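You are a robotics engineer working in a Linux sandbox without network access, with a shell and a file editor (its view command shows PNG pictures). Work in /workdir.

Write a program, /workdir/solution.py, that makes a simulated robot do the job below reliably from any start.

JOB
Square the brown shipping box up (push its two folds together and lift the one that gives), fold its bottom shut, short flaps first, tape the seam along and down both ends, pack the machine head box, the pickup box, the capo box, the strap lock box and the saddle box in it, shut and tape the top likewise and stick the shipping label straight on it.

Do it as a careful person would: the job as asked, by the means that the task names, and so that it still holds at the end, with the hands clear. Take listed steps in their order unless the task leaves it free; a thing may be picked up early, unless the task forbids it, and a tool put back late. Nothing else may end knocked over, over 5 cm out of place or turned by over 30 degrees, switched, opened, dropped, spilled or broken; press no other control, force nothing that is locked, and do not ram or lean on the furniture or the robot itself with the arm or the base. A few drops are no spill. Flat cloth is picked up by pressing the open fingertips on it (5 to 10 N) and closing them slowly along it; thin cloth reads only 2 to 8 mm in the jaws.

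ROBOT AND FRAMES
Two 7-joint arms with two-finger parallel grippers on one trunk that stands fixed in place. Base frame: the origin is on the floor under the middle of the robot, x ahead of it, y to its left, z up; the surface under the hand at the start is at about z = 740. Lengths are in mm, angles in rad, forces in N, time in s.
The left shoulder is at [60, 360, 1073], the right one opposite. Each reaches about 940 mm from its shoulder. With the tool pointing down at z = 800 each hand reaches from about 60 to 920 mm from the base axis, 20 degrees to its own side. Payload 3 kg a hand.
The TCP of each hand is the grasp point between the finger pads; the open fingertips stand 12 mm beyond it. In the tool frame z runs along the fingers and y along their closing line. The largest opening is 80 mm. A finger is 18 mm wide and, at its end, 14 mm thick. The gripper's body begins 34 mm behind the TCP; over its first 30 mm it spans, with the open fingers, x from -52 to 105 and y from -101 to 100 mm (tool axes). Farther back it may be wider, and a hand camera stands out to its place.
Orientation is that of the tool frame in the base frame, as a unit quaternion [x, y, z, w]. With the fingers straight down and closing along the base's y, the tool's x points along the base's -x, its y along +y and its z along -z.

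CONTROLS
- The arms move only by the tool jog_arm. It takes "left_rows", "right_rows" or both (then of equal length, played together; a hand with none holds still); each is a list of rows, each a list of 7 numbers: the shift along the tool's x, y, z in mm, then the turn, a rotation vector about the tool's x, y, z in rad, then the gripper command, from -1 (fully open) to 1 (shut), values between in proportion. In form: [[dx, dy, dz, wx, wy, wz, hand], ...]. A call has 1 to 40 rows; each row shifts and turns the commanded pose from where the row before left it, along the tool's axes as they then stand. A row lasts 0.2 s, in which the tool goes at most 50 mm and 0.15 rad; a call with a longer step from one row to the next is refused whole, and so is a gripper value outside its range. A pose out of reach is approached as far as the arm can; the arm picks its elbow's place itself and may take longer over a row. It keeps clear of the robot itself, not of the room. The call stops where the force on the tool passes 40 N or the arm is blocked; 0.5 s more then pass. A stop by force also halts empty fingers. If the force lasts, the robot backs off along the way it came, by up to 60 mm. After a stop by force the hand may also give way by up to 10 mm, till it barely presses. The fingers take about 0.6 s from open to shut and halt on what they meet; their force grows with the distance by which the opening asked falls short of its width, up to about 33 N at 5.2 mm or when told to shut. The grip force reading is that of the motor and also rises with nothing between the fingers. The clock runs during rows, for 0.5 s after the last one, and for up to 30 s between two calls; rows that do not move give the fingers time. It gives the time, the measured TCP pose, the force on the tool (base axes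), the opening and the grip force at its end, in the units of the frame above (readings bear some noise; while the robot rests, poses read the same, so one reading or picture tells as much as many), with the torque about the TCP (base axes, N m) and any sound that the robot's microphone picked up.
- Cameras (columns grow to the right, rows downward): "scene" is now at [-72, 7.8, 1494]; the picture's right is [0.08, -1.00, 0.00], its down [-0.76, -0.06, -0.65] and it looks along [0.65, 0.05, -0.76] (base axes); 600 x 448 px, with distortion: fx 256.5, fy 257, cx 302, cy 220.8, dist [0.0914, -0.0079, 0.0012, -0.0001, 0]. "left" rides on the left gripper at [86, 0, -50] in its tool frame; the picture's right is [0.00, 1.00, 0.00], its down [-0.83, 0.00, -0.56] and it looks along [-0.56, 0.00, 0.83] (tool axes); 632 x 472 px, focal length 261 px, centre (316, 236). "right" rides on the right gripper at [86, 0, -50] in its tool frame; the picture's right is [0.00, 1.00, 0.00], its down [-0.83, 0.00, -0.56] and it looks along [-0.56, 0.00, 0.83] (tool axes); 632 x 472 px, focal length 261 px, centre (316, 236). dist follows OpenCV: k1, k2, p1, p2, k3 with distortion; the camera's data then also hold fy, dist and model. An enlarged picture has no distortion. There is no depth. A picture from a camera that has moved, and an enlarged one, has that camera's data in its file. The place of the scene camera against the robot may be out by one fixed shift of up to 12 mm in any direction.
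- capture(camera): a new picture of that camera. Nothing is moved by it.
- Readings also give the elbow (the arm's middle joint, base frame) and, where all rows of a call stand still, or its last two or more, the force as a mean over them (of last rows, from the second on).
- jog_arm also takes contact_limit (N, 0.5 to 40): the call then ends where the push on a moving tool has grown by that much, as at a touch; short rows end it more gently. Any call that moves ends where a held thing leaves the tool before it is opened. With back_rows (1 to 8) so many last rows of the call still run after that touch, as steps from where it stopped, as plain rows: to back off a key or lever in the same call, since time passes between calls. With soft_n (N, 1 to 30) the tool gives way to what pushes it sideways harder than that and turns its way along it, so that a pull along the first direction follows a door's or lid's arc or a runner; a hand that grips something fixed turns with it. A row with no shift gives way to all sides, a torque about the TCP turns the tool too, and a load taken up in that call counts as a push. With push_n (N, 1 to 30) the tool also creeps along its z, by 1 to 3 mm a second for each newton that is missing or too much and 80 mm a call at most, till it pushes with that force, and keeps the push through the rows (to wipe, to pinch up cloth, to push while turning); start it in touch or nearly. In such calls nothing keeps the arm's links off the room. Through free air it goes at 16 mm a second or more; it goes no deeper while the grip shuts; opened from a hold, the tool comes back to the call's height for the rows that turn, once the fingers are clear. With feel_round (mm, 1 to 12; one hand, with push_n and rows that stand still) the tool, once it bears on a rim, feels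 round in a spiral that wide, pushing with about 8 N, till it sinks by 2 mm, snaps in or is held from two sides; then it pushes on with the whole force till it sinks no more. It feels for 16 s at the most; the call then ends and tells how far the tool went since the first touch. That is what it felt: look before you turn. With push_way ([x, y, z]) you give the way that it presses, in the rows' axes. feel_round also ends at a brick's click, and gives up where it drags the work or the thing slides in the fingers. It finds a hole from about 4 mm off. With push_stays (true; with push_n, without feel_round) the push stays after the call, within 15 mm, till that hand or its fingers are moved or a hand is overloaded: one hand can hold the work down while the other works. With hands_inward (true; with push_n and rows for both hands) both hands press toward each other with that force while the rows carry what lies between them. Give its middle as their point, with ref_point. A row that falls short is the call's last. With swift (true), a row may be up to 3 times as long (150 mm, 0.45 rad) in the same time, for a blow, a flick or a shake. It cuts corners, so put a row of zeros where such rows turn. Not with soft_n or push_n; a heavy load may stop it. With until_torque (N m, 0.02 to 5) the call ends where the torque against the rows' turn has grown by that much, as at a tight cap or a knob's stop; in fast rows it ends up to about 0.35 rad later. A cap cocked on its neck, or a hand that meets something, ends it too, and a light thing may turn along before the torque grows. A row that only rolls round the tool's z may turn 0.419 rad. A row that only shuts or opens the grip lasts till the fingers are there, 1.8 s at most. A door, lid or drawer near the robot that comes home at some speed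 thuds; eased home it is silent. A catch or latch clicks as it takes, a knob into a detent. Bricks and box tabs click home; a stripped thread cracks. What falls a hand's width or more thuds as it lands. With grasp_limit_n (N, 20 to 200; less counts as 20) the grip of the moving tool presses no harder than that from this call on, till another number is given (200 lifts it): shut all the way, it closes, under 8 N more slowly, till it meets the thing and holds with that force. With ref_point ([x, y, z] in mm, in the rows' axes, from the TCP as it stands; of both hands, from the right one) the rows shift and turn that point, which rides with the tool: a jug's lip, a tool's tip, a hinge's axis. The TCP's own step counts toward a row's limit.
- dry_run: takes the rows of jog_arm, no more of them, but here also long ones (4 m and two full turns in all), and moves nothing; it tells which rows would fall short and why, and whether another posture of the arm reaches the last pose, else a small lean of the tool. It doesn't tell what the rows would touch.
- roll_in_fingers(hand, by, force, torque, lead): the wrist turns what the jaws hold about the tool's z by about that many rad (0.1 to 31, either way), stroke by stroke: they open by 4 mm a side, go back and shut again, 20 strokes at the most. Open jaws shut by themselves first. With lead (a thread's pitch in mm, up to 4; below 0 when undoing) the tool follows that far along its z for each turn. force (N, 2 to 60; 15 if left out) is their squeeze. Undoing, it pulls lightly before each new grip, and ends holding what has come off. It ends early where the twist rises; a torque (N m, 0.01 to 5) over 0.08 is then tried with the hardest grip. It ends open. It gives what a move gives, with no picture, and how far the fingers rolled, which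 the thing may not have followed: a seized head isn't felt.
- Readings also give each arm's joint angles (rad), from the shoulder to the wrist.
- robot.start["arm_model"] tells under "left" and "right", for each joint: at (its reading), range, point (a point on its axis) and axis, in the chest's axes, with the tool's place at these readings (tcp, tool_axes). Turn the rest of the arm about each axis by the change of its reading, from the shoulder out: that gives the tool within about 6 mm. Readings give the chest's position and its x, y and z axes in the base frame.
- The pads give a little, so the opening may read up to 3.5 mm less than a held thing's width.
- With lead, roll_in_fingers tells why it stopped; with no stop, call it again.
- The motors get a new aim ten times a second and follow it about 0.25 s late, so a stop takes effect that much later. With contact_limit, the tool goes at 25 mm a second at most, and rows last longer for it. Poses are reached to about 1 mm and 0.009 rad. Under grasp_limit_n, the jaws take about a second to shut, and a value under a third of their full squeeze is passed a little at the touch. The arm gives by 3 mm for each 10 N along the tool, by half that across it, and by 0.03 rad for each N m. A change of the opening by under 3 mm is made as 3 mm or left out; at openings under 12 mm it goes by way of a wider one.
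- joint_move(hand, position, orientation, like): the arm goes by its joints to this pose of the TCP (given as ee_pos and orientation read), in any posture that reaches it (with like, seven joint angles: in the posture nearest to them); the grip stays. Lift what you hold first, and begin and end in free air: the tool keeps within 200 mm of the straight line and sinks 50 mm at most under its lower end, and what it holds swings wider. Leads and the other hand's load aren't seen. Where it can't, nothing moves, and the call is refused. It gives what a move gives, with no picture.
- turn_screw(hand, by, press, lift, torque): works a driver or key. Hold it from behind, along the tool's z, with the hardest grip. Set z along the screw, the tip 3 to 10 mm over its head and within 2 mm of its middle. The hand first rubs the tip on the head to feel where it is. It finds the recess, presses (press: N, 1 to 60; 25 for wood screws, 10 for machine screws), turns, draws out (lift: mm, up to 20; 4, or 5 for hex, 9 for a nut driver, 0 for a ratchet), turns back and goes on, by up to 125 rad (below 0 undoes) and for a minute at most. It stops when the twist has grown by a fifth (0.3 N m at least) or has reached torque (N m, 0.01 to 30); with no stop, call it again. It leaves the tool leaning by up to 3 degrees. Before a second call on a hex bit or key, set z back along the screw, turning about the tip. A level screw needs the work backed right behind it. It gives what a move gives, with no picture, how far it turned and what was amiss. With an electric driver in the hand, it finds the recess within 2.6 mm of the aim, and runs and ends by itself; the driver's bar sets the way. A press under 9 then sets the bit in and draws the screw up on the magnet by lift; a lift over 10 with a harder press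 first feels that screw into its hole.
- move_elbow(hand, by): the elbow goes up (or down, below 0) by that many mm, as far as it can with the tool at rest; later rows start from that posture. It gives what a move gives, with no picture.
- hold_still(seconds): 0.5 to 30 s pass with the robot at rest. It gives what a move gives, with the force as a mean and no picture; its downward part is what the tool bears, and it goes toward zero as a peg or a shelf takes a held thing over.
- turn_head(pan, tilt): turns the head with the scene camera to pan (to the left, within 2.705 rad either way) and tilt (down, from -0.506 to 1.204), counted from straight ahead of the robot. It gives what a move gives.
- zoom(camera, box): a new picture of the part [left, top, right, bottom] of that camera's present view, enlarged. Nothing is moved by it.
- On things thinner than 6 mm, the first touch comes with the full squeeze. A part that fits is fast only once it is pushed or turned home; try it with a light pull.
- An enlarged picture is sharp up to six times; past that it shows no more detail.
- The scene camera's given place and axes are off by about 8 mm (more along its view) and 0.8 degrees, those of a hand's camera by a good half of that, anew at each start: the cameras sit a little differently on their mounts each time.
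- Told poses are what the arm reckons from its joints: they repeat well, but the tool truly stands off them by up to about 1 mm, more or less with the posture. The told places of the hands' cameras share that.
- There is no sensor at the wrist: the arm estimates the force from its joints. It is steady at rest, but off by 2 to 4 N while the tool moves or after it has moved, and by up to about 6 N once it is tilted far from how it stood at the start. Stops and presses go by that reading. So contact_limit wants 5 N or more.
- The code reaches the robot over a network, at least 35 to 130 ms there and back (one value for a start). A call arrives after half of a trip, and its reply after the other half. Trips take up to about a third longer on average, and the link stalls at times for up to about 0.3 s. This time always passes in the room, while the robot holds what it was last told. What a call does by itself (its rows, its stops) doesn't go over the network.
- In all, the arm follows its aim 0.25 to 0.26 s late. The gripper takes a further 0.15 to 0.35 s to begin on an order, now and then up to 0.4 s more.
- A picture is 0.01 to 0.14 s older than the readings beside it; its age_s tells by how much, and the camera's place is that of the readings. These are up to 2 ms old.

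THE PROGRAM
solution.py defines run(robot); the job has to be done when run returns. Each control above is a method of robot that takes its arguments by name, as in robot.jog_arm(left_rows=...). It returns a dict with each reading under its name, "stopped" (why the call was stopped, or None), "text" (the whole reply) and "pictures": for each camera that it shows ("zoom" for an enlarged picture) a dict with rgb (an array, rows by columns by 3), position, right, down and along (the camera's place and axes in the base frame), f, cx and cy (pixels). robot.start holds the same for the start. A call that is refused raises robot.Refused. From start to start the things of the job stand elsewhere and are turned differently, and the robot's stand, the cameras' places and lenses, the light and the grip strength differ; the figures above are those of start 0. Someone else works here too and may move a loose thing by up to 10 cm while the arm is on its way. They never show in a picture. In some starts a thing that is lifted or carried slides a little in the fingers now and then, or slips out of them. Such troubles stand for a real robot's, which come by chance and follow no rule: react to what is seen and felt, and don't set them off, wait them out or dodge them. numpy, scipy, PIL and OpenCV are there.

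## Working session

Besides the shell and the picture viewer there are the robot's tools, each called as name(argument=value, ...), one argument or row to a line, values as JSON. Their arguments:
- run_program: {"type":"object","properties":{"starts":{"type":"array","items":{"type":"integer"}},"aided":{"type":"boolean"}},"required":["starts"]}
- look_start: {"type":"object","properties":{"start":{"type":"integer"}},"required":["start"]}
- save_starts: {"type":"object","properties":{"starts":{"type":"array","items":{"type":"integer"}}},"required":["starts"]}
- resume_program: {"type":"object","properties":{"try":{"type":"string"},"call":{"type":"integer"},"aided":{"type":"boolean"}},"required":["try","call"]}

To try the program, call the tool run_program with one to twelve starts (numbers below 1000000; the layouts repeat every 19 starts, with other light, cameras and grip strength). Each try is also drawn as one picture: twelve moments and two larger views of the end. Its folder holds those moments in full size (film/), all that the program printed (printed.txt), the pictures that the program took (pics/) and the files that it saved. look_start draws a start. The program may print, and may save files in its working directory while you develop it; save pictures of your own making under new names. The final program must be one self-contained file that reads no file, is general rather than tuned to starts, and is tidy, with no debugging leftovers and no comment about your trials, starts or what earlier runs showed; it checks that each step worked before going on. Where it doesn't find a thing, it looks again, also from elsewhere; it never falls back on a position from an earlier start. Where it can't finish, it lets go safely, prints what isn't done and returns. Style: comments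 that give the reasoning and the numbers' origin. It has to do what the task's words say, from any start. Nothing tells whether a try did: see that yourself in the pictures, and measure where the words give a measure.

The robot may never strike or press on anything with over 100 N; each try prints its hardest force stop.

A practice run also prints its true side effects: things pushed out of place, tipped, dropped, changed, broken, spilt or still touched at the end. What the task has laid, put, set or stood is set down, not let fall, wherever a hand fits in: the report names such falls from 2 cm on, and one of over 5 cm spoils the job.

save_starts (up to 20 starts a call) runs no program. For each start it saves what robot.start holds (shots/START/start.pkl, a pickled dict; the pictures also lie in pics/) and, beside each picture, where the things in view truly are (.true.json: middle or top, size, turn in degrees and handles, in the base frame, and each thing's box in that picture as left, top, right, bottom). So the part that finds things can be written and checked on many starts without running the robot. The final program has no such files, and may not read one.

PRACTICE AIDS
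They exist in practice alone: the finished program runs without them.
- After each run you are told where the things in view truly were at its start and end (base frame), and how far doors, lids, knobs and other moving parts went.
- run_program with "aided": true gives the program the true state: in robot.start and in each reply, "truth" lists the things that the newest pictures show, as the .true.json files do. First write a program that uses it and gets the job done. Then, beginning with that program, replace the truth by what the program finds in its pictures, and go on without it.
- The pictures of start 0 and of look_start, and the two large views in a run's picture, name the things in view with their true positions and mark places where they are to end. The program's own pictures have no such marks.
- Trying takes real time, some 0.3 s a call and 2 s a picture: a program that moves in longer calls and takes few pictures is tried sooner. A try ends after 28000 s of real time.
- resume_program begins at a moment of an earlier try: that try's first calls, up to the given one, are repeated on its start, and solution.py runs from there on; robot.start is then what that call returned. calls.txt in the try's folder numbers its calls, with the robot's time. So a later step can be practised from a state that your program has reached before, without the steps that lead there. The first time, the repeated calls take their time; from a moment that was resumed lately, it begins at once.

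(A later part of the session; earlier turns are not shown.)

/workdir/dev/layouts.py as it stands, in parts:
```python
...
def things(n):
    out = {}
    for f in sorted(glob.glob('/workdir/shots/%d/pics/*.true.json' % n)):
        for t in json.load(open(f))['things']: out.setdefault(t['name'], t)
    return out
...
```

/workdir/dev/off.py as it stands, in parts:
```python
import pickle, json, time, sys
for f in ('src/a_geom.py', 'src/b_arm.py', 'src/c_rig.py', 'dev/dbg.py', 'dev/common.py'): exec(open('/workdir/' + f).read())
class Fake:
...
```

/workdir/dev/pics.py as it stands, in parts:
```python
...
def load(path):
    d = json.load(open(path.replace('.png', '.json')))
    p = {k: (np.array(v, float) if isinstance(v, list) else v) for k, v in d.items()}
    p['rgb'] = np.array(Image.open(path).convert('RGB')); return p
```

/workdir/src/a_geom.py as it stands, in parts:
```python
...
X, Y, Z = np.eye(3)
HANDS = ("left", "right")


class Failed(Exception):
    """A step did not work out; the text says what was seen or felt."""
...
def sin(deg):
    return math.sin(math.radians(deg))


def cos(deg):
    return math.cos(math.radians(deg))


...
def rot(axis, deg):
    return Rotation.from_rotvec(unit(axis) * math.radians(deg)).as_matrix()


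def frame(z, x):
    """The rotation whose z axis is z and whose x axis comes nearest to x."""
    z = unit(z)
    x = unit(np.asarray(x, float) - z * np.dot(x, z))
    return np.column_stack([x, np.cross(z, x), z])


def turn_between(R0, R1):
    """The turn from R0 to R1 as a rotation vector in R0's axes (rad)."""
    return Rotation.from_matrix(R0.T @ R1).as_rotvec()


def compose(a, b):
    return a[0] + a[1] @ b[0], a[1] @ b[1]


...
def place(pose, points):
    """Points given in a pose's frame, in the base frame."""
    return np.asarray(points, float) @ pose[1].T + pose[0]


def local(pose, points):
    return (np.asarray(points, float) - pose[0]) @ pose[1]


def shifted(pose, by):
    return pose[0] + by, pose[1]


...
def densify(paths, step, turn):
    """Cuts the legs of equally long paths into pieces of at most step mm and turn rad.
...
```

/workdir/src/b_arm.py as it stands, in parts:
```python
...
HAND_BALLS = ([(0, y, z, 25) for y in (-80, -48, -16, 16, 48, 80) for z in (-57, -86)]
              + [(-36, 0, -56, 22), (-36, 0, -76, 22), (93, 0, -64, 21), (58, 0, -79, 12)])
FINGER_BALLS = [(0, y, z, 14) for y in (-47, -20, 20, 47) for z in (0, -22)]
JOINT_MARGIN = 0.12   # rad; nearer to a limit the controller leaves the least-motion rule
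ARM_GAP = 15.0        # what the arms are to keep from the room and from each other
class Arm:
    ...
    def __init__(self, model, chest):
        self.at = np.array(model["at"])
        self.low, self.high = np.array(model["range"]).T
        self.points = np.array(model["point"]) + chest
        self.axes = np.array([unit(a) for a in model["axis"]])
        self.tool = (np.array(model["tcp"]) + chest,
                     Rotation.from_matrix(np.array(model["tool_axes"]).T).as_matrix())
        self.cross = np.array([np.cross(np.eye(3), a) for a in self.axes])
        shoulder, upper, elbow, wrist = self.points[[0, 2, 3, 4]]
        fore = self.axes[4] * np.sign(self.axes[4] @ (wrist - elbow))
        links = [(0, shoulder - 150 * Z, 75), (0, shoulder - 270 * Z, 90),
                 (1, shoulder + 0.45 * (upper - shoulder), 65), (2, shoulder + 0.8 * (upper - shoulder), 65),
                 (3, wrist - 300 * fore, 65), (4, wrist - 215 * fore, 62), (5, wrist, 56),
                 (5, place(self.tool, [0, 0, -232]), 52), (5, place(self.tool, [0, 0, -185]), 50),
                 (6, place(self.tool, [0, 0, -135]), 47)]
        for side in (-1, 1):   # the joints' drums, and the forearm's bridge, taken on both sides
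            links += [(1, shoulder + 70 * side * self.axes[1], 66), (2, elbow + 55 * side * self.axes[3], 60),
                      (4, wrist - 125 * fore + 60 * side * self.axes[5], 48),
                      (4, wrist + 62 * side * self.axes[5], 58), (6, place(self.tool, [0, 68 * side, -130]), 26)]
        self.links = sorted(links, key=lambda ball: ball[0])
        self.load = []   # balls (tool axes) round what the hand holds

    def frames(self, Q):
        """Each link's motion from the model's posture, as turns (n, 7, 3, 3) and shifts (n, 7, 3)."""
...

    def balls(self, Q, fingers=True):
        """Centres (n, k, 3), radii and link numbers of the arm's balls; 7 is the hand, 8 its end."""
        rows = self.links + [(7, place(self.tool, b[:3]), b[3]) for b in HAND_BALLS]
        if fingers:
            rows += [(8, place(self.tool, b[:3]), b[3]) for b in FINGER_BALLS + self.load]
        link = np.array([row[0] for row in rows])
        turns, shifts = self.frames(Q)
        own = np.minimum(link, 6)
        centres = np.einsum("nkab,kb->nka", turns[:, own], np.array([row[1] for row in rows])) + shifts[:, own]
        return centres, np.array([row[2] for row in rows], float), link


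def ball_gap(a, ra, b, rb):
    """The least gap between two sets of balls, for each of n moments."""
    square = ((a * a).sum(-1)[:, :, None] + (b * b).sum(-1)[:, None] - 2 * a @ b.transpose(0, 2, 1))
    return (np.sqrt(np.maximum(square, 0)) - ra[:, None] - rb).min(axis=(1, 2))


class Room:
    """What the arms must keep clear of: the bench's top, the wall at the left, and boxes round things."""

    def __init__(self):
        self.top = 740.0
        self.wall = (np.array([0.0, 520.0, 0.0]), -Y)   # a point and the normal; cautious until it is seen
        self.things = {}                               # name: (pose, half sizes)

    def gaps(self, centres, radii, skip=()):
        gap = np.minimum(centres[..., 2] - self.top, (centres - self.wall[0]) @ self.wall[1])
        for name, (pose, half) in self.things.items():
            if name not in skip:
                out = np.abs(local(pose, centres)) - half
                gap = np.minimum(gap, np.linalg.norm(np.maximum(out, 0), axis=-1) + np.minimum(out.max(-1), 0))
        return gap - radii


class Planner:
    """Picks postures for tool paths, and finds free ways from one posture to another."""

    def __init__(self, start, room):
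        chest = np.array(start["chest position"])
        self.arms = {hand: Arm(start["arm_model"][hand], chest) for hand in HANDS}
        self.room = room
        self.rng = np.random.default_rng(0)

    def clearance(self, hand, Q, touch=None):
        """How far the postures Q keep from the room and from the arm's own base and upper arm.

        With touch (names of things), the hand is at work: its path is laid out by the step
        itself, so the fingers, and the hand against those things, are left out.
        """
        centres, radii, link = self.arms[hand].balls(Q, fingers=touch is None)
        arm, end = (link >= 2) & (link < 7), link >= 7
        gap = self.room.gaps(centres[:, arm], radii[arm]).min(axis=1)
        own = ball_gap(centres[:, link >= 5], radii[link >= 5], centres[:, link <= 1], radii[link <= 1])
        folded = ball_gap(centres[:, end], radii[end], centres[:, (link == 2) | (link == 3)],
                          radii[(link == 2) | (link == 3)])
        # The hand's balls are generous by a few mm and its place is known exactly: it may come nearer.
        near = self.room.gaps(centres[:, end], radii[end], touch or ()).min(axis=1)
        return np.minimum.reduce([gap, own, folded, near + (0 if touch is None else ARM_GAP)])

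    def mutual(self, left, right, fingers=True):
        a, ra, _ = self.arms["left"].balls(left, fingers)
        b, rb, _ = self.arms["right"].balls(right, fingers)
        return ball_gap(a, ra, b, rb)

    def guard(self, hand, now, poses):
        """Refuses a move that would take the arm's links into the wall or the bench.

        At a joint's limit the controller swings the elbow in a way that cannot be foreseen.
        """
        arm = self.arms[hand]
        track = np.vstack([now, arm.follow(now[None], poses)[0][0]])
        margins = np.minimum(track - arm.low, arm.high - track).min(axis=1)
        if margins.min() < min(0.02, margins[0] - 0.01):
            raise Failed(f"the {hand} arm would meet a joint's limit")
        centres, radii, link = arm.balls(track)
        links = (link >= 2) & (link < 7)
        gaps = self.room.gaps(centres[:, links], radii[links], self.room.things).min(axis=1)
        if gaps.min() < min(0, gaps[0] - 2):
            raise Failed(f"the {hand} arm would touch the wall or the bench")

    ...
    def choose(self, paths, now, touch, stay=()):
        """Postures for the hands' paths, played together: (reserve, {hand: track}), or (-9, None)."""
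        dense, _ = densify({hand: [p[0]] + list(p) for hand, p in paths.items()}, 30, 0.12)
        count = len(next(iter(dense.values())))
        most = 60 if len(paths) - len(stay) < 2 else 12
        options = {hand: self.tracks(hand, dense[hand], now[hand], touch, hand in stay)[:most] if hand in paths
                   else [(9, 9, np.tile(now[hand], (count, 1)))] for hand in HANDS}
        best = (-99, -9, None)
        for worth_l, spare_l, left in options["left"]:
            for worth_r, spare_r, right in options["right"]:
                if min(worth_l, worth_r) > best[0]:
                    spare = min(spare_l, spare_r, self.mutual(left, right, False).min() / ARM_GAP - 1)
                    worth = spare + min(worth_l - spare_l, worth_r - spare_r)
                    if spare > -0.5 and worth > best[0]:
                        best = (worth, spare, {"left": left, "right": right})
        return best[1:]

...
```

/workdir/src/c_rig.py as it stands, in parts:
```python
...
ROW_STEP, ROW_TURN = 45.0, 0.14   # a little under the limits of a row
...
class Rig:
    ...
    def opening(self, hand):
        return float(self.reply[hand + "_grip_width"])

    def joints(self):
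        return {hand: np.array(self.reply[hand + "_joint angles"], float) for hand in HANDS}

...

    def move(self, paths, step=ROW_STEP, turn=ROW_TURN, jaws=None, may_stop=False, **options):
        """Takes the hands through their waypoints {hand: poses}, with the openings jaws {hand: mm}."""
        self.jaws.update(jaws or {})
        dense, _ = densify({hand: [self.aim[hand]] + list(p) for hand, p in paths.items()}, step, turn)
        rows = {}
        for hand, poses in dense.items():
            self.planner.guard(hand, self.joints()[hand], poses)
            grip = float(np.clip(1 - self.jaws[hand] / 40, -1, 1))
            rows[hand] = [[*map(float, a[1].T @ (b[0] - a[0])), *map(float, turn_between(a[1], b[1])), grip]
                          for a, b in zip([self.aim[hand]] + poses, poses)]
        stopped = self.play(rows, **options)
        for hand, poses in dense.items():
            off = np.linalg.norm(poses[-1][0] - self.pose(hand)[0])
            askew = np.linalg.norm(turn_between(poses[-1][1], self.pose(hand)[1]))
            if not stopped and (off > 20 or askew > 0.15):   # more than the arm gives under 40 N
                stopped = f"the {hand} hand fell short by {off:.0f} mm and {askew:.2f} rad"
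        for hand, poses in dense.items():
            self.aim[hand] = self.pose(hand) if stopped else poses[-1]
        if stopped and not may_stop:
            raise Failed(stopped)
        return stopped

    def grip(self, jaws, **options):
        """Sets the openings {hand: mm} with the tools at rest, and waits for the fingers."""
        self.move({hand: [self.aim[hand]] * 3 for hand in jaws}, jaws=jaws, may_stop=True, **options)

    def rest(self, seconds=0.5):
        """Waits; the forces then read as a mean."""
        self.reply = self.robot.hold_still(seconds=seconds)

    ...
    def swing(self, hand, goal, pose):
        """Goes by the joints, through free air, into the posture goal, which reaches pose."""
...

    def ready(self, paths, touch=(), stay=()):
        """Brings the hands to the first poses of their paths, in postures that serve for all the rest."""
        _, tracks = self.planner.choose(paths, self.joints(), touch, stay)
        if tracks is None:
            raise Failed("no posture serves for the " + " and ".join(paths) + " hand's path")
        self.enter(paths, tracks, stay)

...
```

View /tmp/m.png

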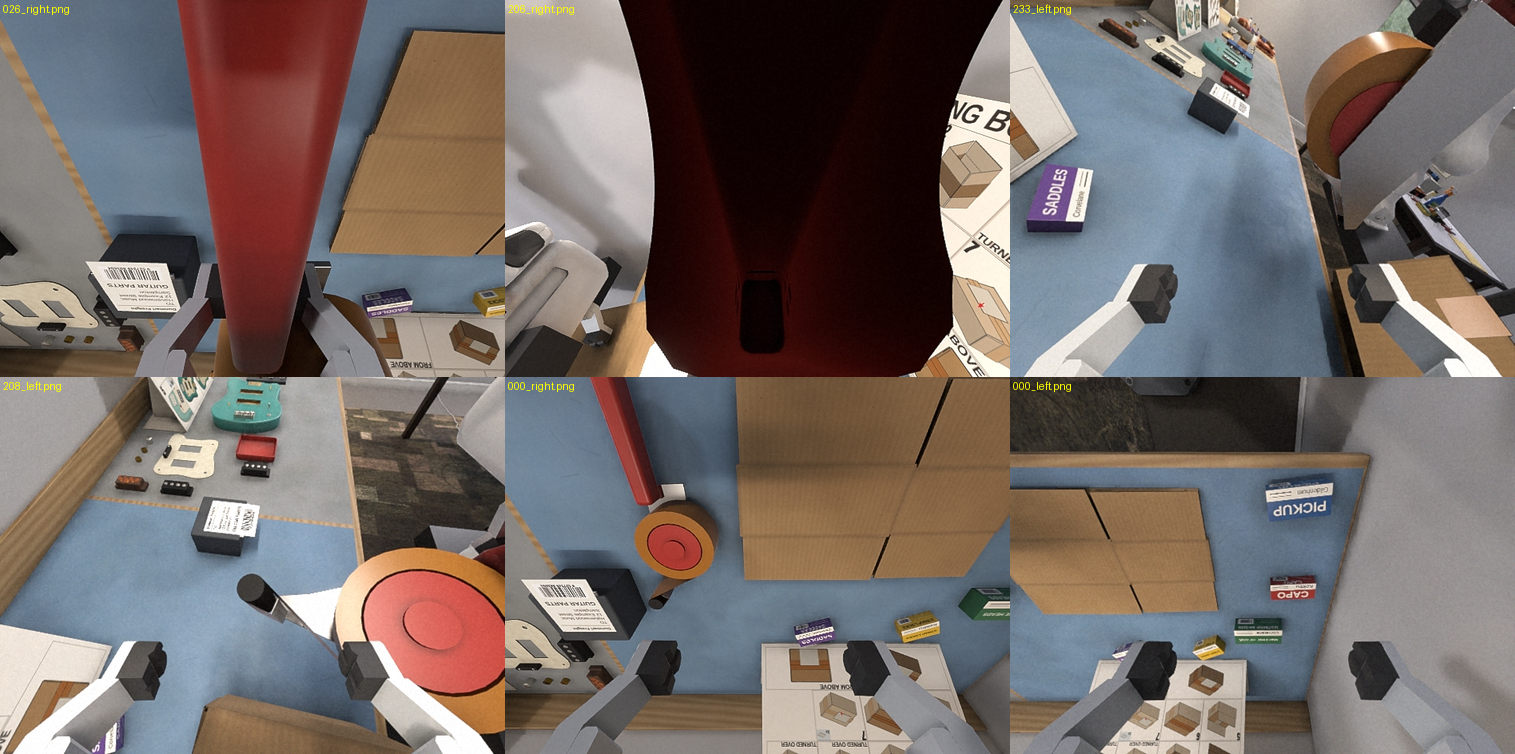

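```bash
cd /workdir; mkdir -p old; cp -r src old/src_v1
python3 - <<'EOF'
s=open('src/a_geom.py').read()
s=s.replace('''def shifted(pose, by):''','''def spot(point, yaw=0.0):
    """An upright pose."""
    return np.asarray(point, float), rot(Z, yaw)


def within(base, paths):
    """Paths {hand: poses} given in the frame base, in the base frame."""
    return {hand: [compose(base, pose) for pose in poses] for hand, poses in paths.items()}


def apart(a, b):
    """How far two poses are from each other, in mm and in degrees."""
    return np.linalg.norm(a[0] - b[0]), math.degrees(np.linalg.norm(turn_between(a[1], b[1])))


def shifted(pose, by):''')
s=s.replace('''HANDS = ("left", "right")
''','''HANDS = ("left", "right")
ORIGIN = (np.zeros(3), np.eye(3))
TABLE = 740.0   # the bench's top, as the task gives it
''')
open('src/a_geom.py','w').write(s)

s=open('src/b_arm.py').read()
s=s.replace('''FINGER_BALLS = [(0, y, z, 14) for y in (-47, -20, 20, 47) for z in (0, -22)]
''','')
s=s.replace('''        self.load = []   # balls (tool axes) round what the hand holds
''','''        self.opening = 80.0
        self.load = []   # balls (x, y, z, radius in tool axes) round what the hand holds
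''')
a=s.index("    def balls("); b=s.index("def ball_gap")
s=s[:a]+'''    def balls(self, Q):
        """Centres (n, k, 3), radii and link numbers of the balls; 7 is the hand, 8 its fingers and load."""
        fingers = [(0, side * (self.opening / 2 + out), z, radius)
                   for side in (-1, 1) for out, z, radius in ((7, 2, 11), (12, -20, 14))]
        rows = (self.links + [(7, place(self.tool, b[:3]), b[3]) for b in HAND_BALLS]
                + [(8, place(self.tool, b[:3]), b[3]) for b in fingers + self.load])
        link = np.array([row[0] for row in rows])
        turns, shifts = self.frames(Q)
        own = np.minimum(link, 6)
        centres = np.einsum("nkab,kb->nka", turns[:, own], np.array([row[1] for row in rows])) + shifts[:, own]
        return centres, np.array([row[2] for row in rows], float), link


'''+s[b:]
a=s.index("class Room:"); b=s.index("class Planner:")
s=s[:a]+'''class Solid:
    """A part of a thing: a block, or with round=True a cylinder about its z. Sizes are halves."""

    def __init__(self, centre, half, colour=None, turn=np.eye(3), round=False):
        self.pose, self.half = (np.asarray(centre, float), turn), np.asarray(half, float)
        self.colour, self.round = colour, round

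    def gaps(self, points):
        out = np.abs(local(self.pose, points))
        if self.round:
            out = np.stack([np.hypot(out[..., 0], out[..., 1]), out[..., 2]], axis=-1) - self.half[1:]
        else:
            out = out - self.half
        return np.linalg.norm(np.maximum(out, 0), axis=-1) + np.minimum(out.max(-1), 0)


class Room:
    """What the arms must keep clear of: the bench's top, the wall at the left, and the things."""

    def __init__(self):
        self.wall = (np.array([0.0, 520.0, 0.0]), -Y)   # a point and the normal; cautious until it is seen
        self.things = {}                               # name: (pose, solids)

    def gaps(self, centres, radii, skip=()):
        gap = (centres - self.wall[0]) @ self.wall[1]
        if "bench" not in skip:
            gap = np.minimum(gap, centres[..., 2] - TABLE)
        for name, (pose, solids) in self.things.items():
            if name not in skip:
                points = local(pose, centres)
                gap = np.minimum.reduce([gap] + [solid.gaps(points) for solid in solids])
        return gap - radii


'''+s[b:]
a=s.index("    def clearance("); b=s.index("    def guard(")
s=s[:a]+'''    def clearance(self, hand, Q, touch=None):
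        """How far the postures Q keep from the room and from the arm's own base and upper arm.

        With touch (names of things) the hand is at work on them, along a path that the step
        itself lays out: wrist and hand are not held off those things, nor the fingers off the bench.
        """
        centres, radii, link = self.arms[hand].balls(Q)

        def from_room(links, skip=()):
            mine = np.isin(link, links)
            return self.room.gaps(centres[:, mine], radii[mine], skip).min(axis=1)

        def from_own(links, others):
            mine, theirs = np.isin(link, links), np.isin(link, others)
            return ball_gap(centres[:, mine], radii[mine], centres[:, theirs], radii[theirs])

        # The hand's balls are generous by a few mm and its place is known exactly: at work it may come nearer.
        nearer, skip = (0, []) if touch is None else (ARM_GAP, list(touch))
        return np.minimum.reduce([
            from_room([2, 3, 4]), from_room([5, 6], skip), from_room([7], skip) + nearer,
            from_room([8], skip and skip + ["bench"]) + nearer,
            from_own([5, 6, 7, 8], [0, 1]), from_own([7, 8], [2, 3])])

    def mutual(self, left, right, at_work=False):
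        """The gap between the two arms; at work the hands may come nearer, as to the room."""
        (a, ra, la), (b, rb, lb) = self.arms["left"].balls(left), self.arms["right"].balls(right)
        if at_work:
            ra, rb = ra - ARM_GAP / 2 * (la >= 7), rb - ARM_GAP / 2 * (lb >= 7)
        return ball_gap(a, ra, b, rb)

'''+s[b:]
s=s.replace("self.mutual(left, right, False)","self.mutual(left, right, True)")
open('src/b_arm.py','w').write(s)

s=open('src/c_rig.py').read()
s=s.replace('''    def move(self, paths, step=ROW_STEP, turn=ROW_TURN, jaws=None, may_stop=False, **options):
        """Takes the hands through their waypoints {hand: poses}, with the openings jaws {hand: mm}."""
        self.jaws.update(jaws or {})
        dense, _ = densify({hand: [self.aim[hand]] + list(p) for hand, p in paths.items()}, step, turn)
''','''    def move(self, paths, base=ORIGIN, step=ROW_STEP, turn=ROW_TURN, jaws=None, may_stop=False, **options):
        """Takes the hands through waypoints {hand: poses} of the frame base, opened to jaws {hand: mm}."""
        self.jaws.update(jaws or {})
        dense, _ = densify({hand: [self.aim[hand]] + p for hand, p in within(base, paths).items()}, step, turn)
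''')
s=s.replace('''            self.aim[hand] = self.pose(hand) if stopped else poses[-1]
''','''            self.aim[hand] = self.pose(hand) if stopped else poses[-1]
            self.planner.arms[hand].opening = self.opening(hand)
''')
a=s.index("    def ready(")
s=s[:a]+'''    def select(self, options, base=ORIGIN, touch=(), stay=(), jaws=None):
        """Of the options {key: paths}, the first that has room to spare, else the roomiest, with its tracks."""
        best = (-9, None, None)
        for key, paths in options.items():
            for hand in paths:
                self.planner.arms[hand].opening = (jaws or {}).get(hand, self.opening(hand))
            spare, tracks = self.planner.choose(within(base, paths), self.joints(), touch, stay)
            if spare > best[0]:
                best = (spare, key, tracks)
            if spare > 0.2:
                break
        return best[1:]

    def ready(self, options, base=ORIGIN, touch=(), stay=(), jaws=None):
        """Brings the hands to the start of the best option's paths, in postures that serve for all the rest.

        Hands in stay keep their posture; jaws are the openings that the paths begin with. Returns the key.
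        """
        key, tracks = self.select(options, base, touch, stay, jaws)
        if tracks is None:
            raise Failed("no posture of the arms serves for the move")
        paths, now = within(base, options[key]), self.joints()
        hands = [hand for hand in HANDS if hand in paths and hand not in stay]
        if (self.planner.mutual(tracks["left"][:1], now["right"][None])
                < self.planner.mutual(now["left"][None], tracks["right"][:1])):
            hands.reverse()   # the arm whose goal is not in the other's way goes first
        for hand in hands:
            self.swing(hand, tracks[hand][0], paths[hand][0])
        change = {hand: jaws[hand] for hand in hands if abs((jaws or self.jaws)[hand] - self.jaws[hand]) > 1}
        if change:
            self.grip(change)
        return key
'''
open('src/c_rig.py','w').write(s)
EOF
cat > src/d_things.py <<'EOF'


# ---------------------------------------------------------------- the things and their measures

# The carton, measured in close pictures. Its creases lie on the inner faces. Its frame stands on the
# bench under its middle, x along the seam. The short flaps' creases are one board lower than the long ones'.
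BOARD, FLAP, WALL = 3.6, 86.0, 101.0
HALF_LONG, HALF_SHORT = 115.0, 86.0
BOTTOM_RIM = FLAP + WALL   # height of the long flaps' creases while it stands bottom up, on its top flaps
TOP_RIM = BOARD + WALL     # and once it stands on its shut bottom

# The small boxes in the order of the task: length, width, height and colour.
GOODS = {"machine head box": (110, 50, 38, "green"), "pickup box": (96, 48, 36, "blue"),
         "capo box": (90, 40, 28, "red"), "strap lock box": (70, 42, 30, "yellow"),
         "saddle box": (80, 44, 25, "purple")}

# The tape gun lies on its side. Its frame: the middle of the roller, x from the handle to the nose, z up.
ROLLER, GUN_HALF = 12.0, 29.0
BLADE = np.array([-10.5, 25.5, 0.0])
GUN = [Solid((-105.5, 59, 0), (54, 54, GUN_HALF), "orange", round=True),
       Solid((-229.5, 33, 0), (65, 11, 14), "red"),
       Solid((0, 0, 0), (ROLLER, ROLLER, GUN_HALF), "black", round=True),
       Solid((-85, 30, -22), (85, 35, 7))]

# The label lies on its feeder. Its frame: its middle, x from the end that juts out to the other one.
# It bends at every quarter of its length; the first bend is at the feeder's edge.
LABEL_HALF, STRIP, FEEDER_HEIGHT = np.array([57.0, 46.0]), 28.5, 75.0
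LABEL = [Solid((0, 0, 0), (*LABEL_HALF, 0.2), "white"),
         Solid((26, 0, -FEEDER_HEIGHT / 2), (55, 55, FEEDER_HEIGHT / 2 - 0.5), "black")]


def goods_solids(name):
    length, width, height, colour = GOODS[name]
    return [Solid((0, 0, height / 2), (length / 2, width / 2, height / 2), colour)]


def carton_solids(shear=90.0, upper=(0, 0), lower=(0, 0)):
    """The carton's twelve boards about its middle, z along its walls.

    shear is the angle between its walls; upper and lower are the fold angles of the short and the
    long flaps at those ends.
    """
    across = rot(Z, shear) @ X
    solids = []
    for along, half, to_wall, high, kind in ((across, HALF_SHORT, HALF_LONG * X, WALL / 2 - BOARD, 0),
                                             (X, HALF_LONG, HALF_SHORT * across, WALL / 2, 1)):
        for side in (-1, 1):
            out = np.cross(Z, along) * side * (1 if kind else -1)
            middle = side * to_wall
            solids.append(Solid(middle + BOARD / 2 * out, (half, BOARD / 2, high), "brown", frame(Z, along)))
            for end, angle in ((1, upper[kind]), (-1, lower[kind])):
                way = end * cos(angle) * Z - sin(angle) * out
                face = cos(angle) * out + end * sin(angle) * Z
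                solids.append(Solid(middle + end * high * Z + FLAP / 2 * way + BOARD / 2 * face,
                                    (half - 3.3 * (1 - kind), BOARD / 2, FLAP / 2), "brown", frame(way, along)))
    return solids


def moved(solids, pose):
    return [Solid(place(pose, s.pose[0]), s.half, s.colour, pose[1] @ s.pose[1], s.round) for s in solids]


def lying_carton(shear):
    """The carton on its front wall. The frame is under the left fold's middle, x towards the right fold."""
    middle = np.array([HALF_LONG + HALF_SHORT * cos(shear), 0, BOARD + HALF_SHORT * sin(shear)])
    return moved(carton_solids(shear), (middle, rot(X, 90)))


def standing_carton(rim, shear=90.0, shut=False):
    """The carton on one end, with its upper flaps straight up or shut."""
    return moved(carton_solids(shear, (90, 90) if shut else (0, 0), (0, 0) if rim == BOTTOM_RIM else (90, 90)),
                 spot((rim - WALL / 2) * Z))
EOF
```

```text
(no output)
```

```bash
cd /workdir; ls; ls src dev old/src_v1; wc -l src/*.py dev/*.py
```

```text
__pycache__
dev
mk.sh
old
pics
runs
shots
solution.py
src
start0
dev:
base.py
common.py
dbg.py
e1.py
e10.py
e11.py
e12.py
e13.py
e14.py
e15.py
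e16.py
e17.py
e18.py
e19.py
e2.py
e20.py
e21.py
e22.py
e23.py
e24.py
e3.py
e4.py
e5.py
e6.py
e7.py
e8.py
e9.py
kin.py
last.sh
layouts.py
mont.py
off.py
ortho.py
pics.py
sq.py
t1.py
x_sq.py

old/src_v1:
a_geom.py
b_arm.py
c_rig.py

src:
a_geom.py
b_arm.py
c_rig.py
d_things.py
  127 src/a_geom.py
  281 src/b_arm.py
  135 src/c_rig.py
   72 src/d_things.py
  105 dev/base.py
   27 dev/common.py
  107 dev/dbg.py
   16 dev/e1.py
   37 dev/e10.py
   37 dev/e11.py
   25 dev/e12.py
   27 dev/e13.py
    7 dev/e14.py
   28 dev/e15.py
   14 dev/e16.py
   21 dev/e17.py
   18 dev/e18.py
   33 dev/e19.py
   17 dev/e2.py
   30 dev/e20.py
   27 dev/e21.py
   18 dev/e22.py
   22 dev/e23.py
   20 dev/e24.py
   38 dev/e3.py
   45 dev/e4.py
   30 dev/e5.py
   33 dev/e6.py
   20 dev/e7.py
   19 dev/e8.py
   26 dev/e9.py
   37 dev/kin.py
   23 dev/layouts.py
   14 dev/mont.py
    8 dev/off.py
   21 dev/ortho.py
    6 dev/pics.py
   23 dev/sq.py
   18 dev/t1.py
   33 dev/x_sq.py
 1645 total
```

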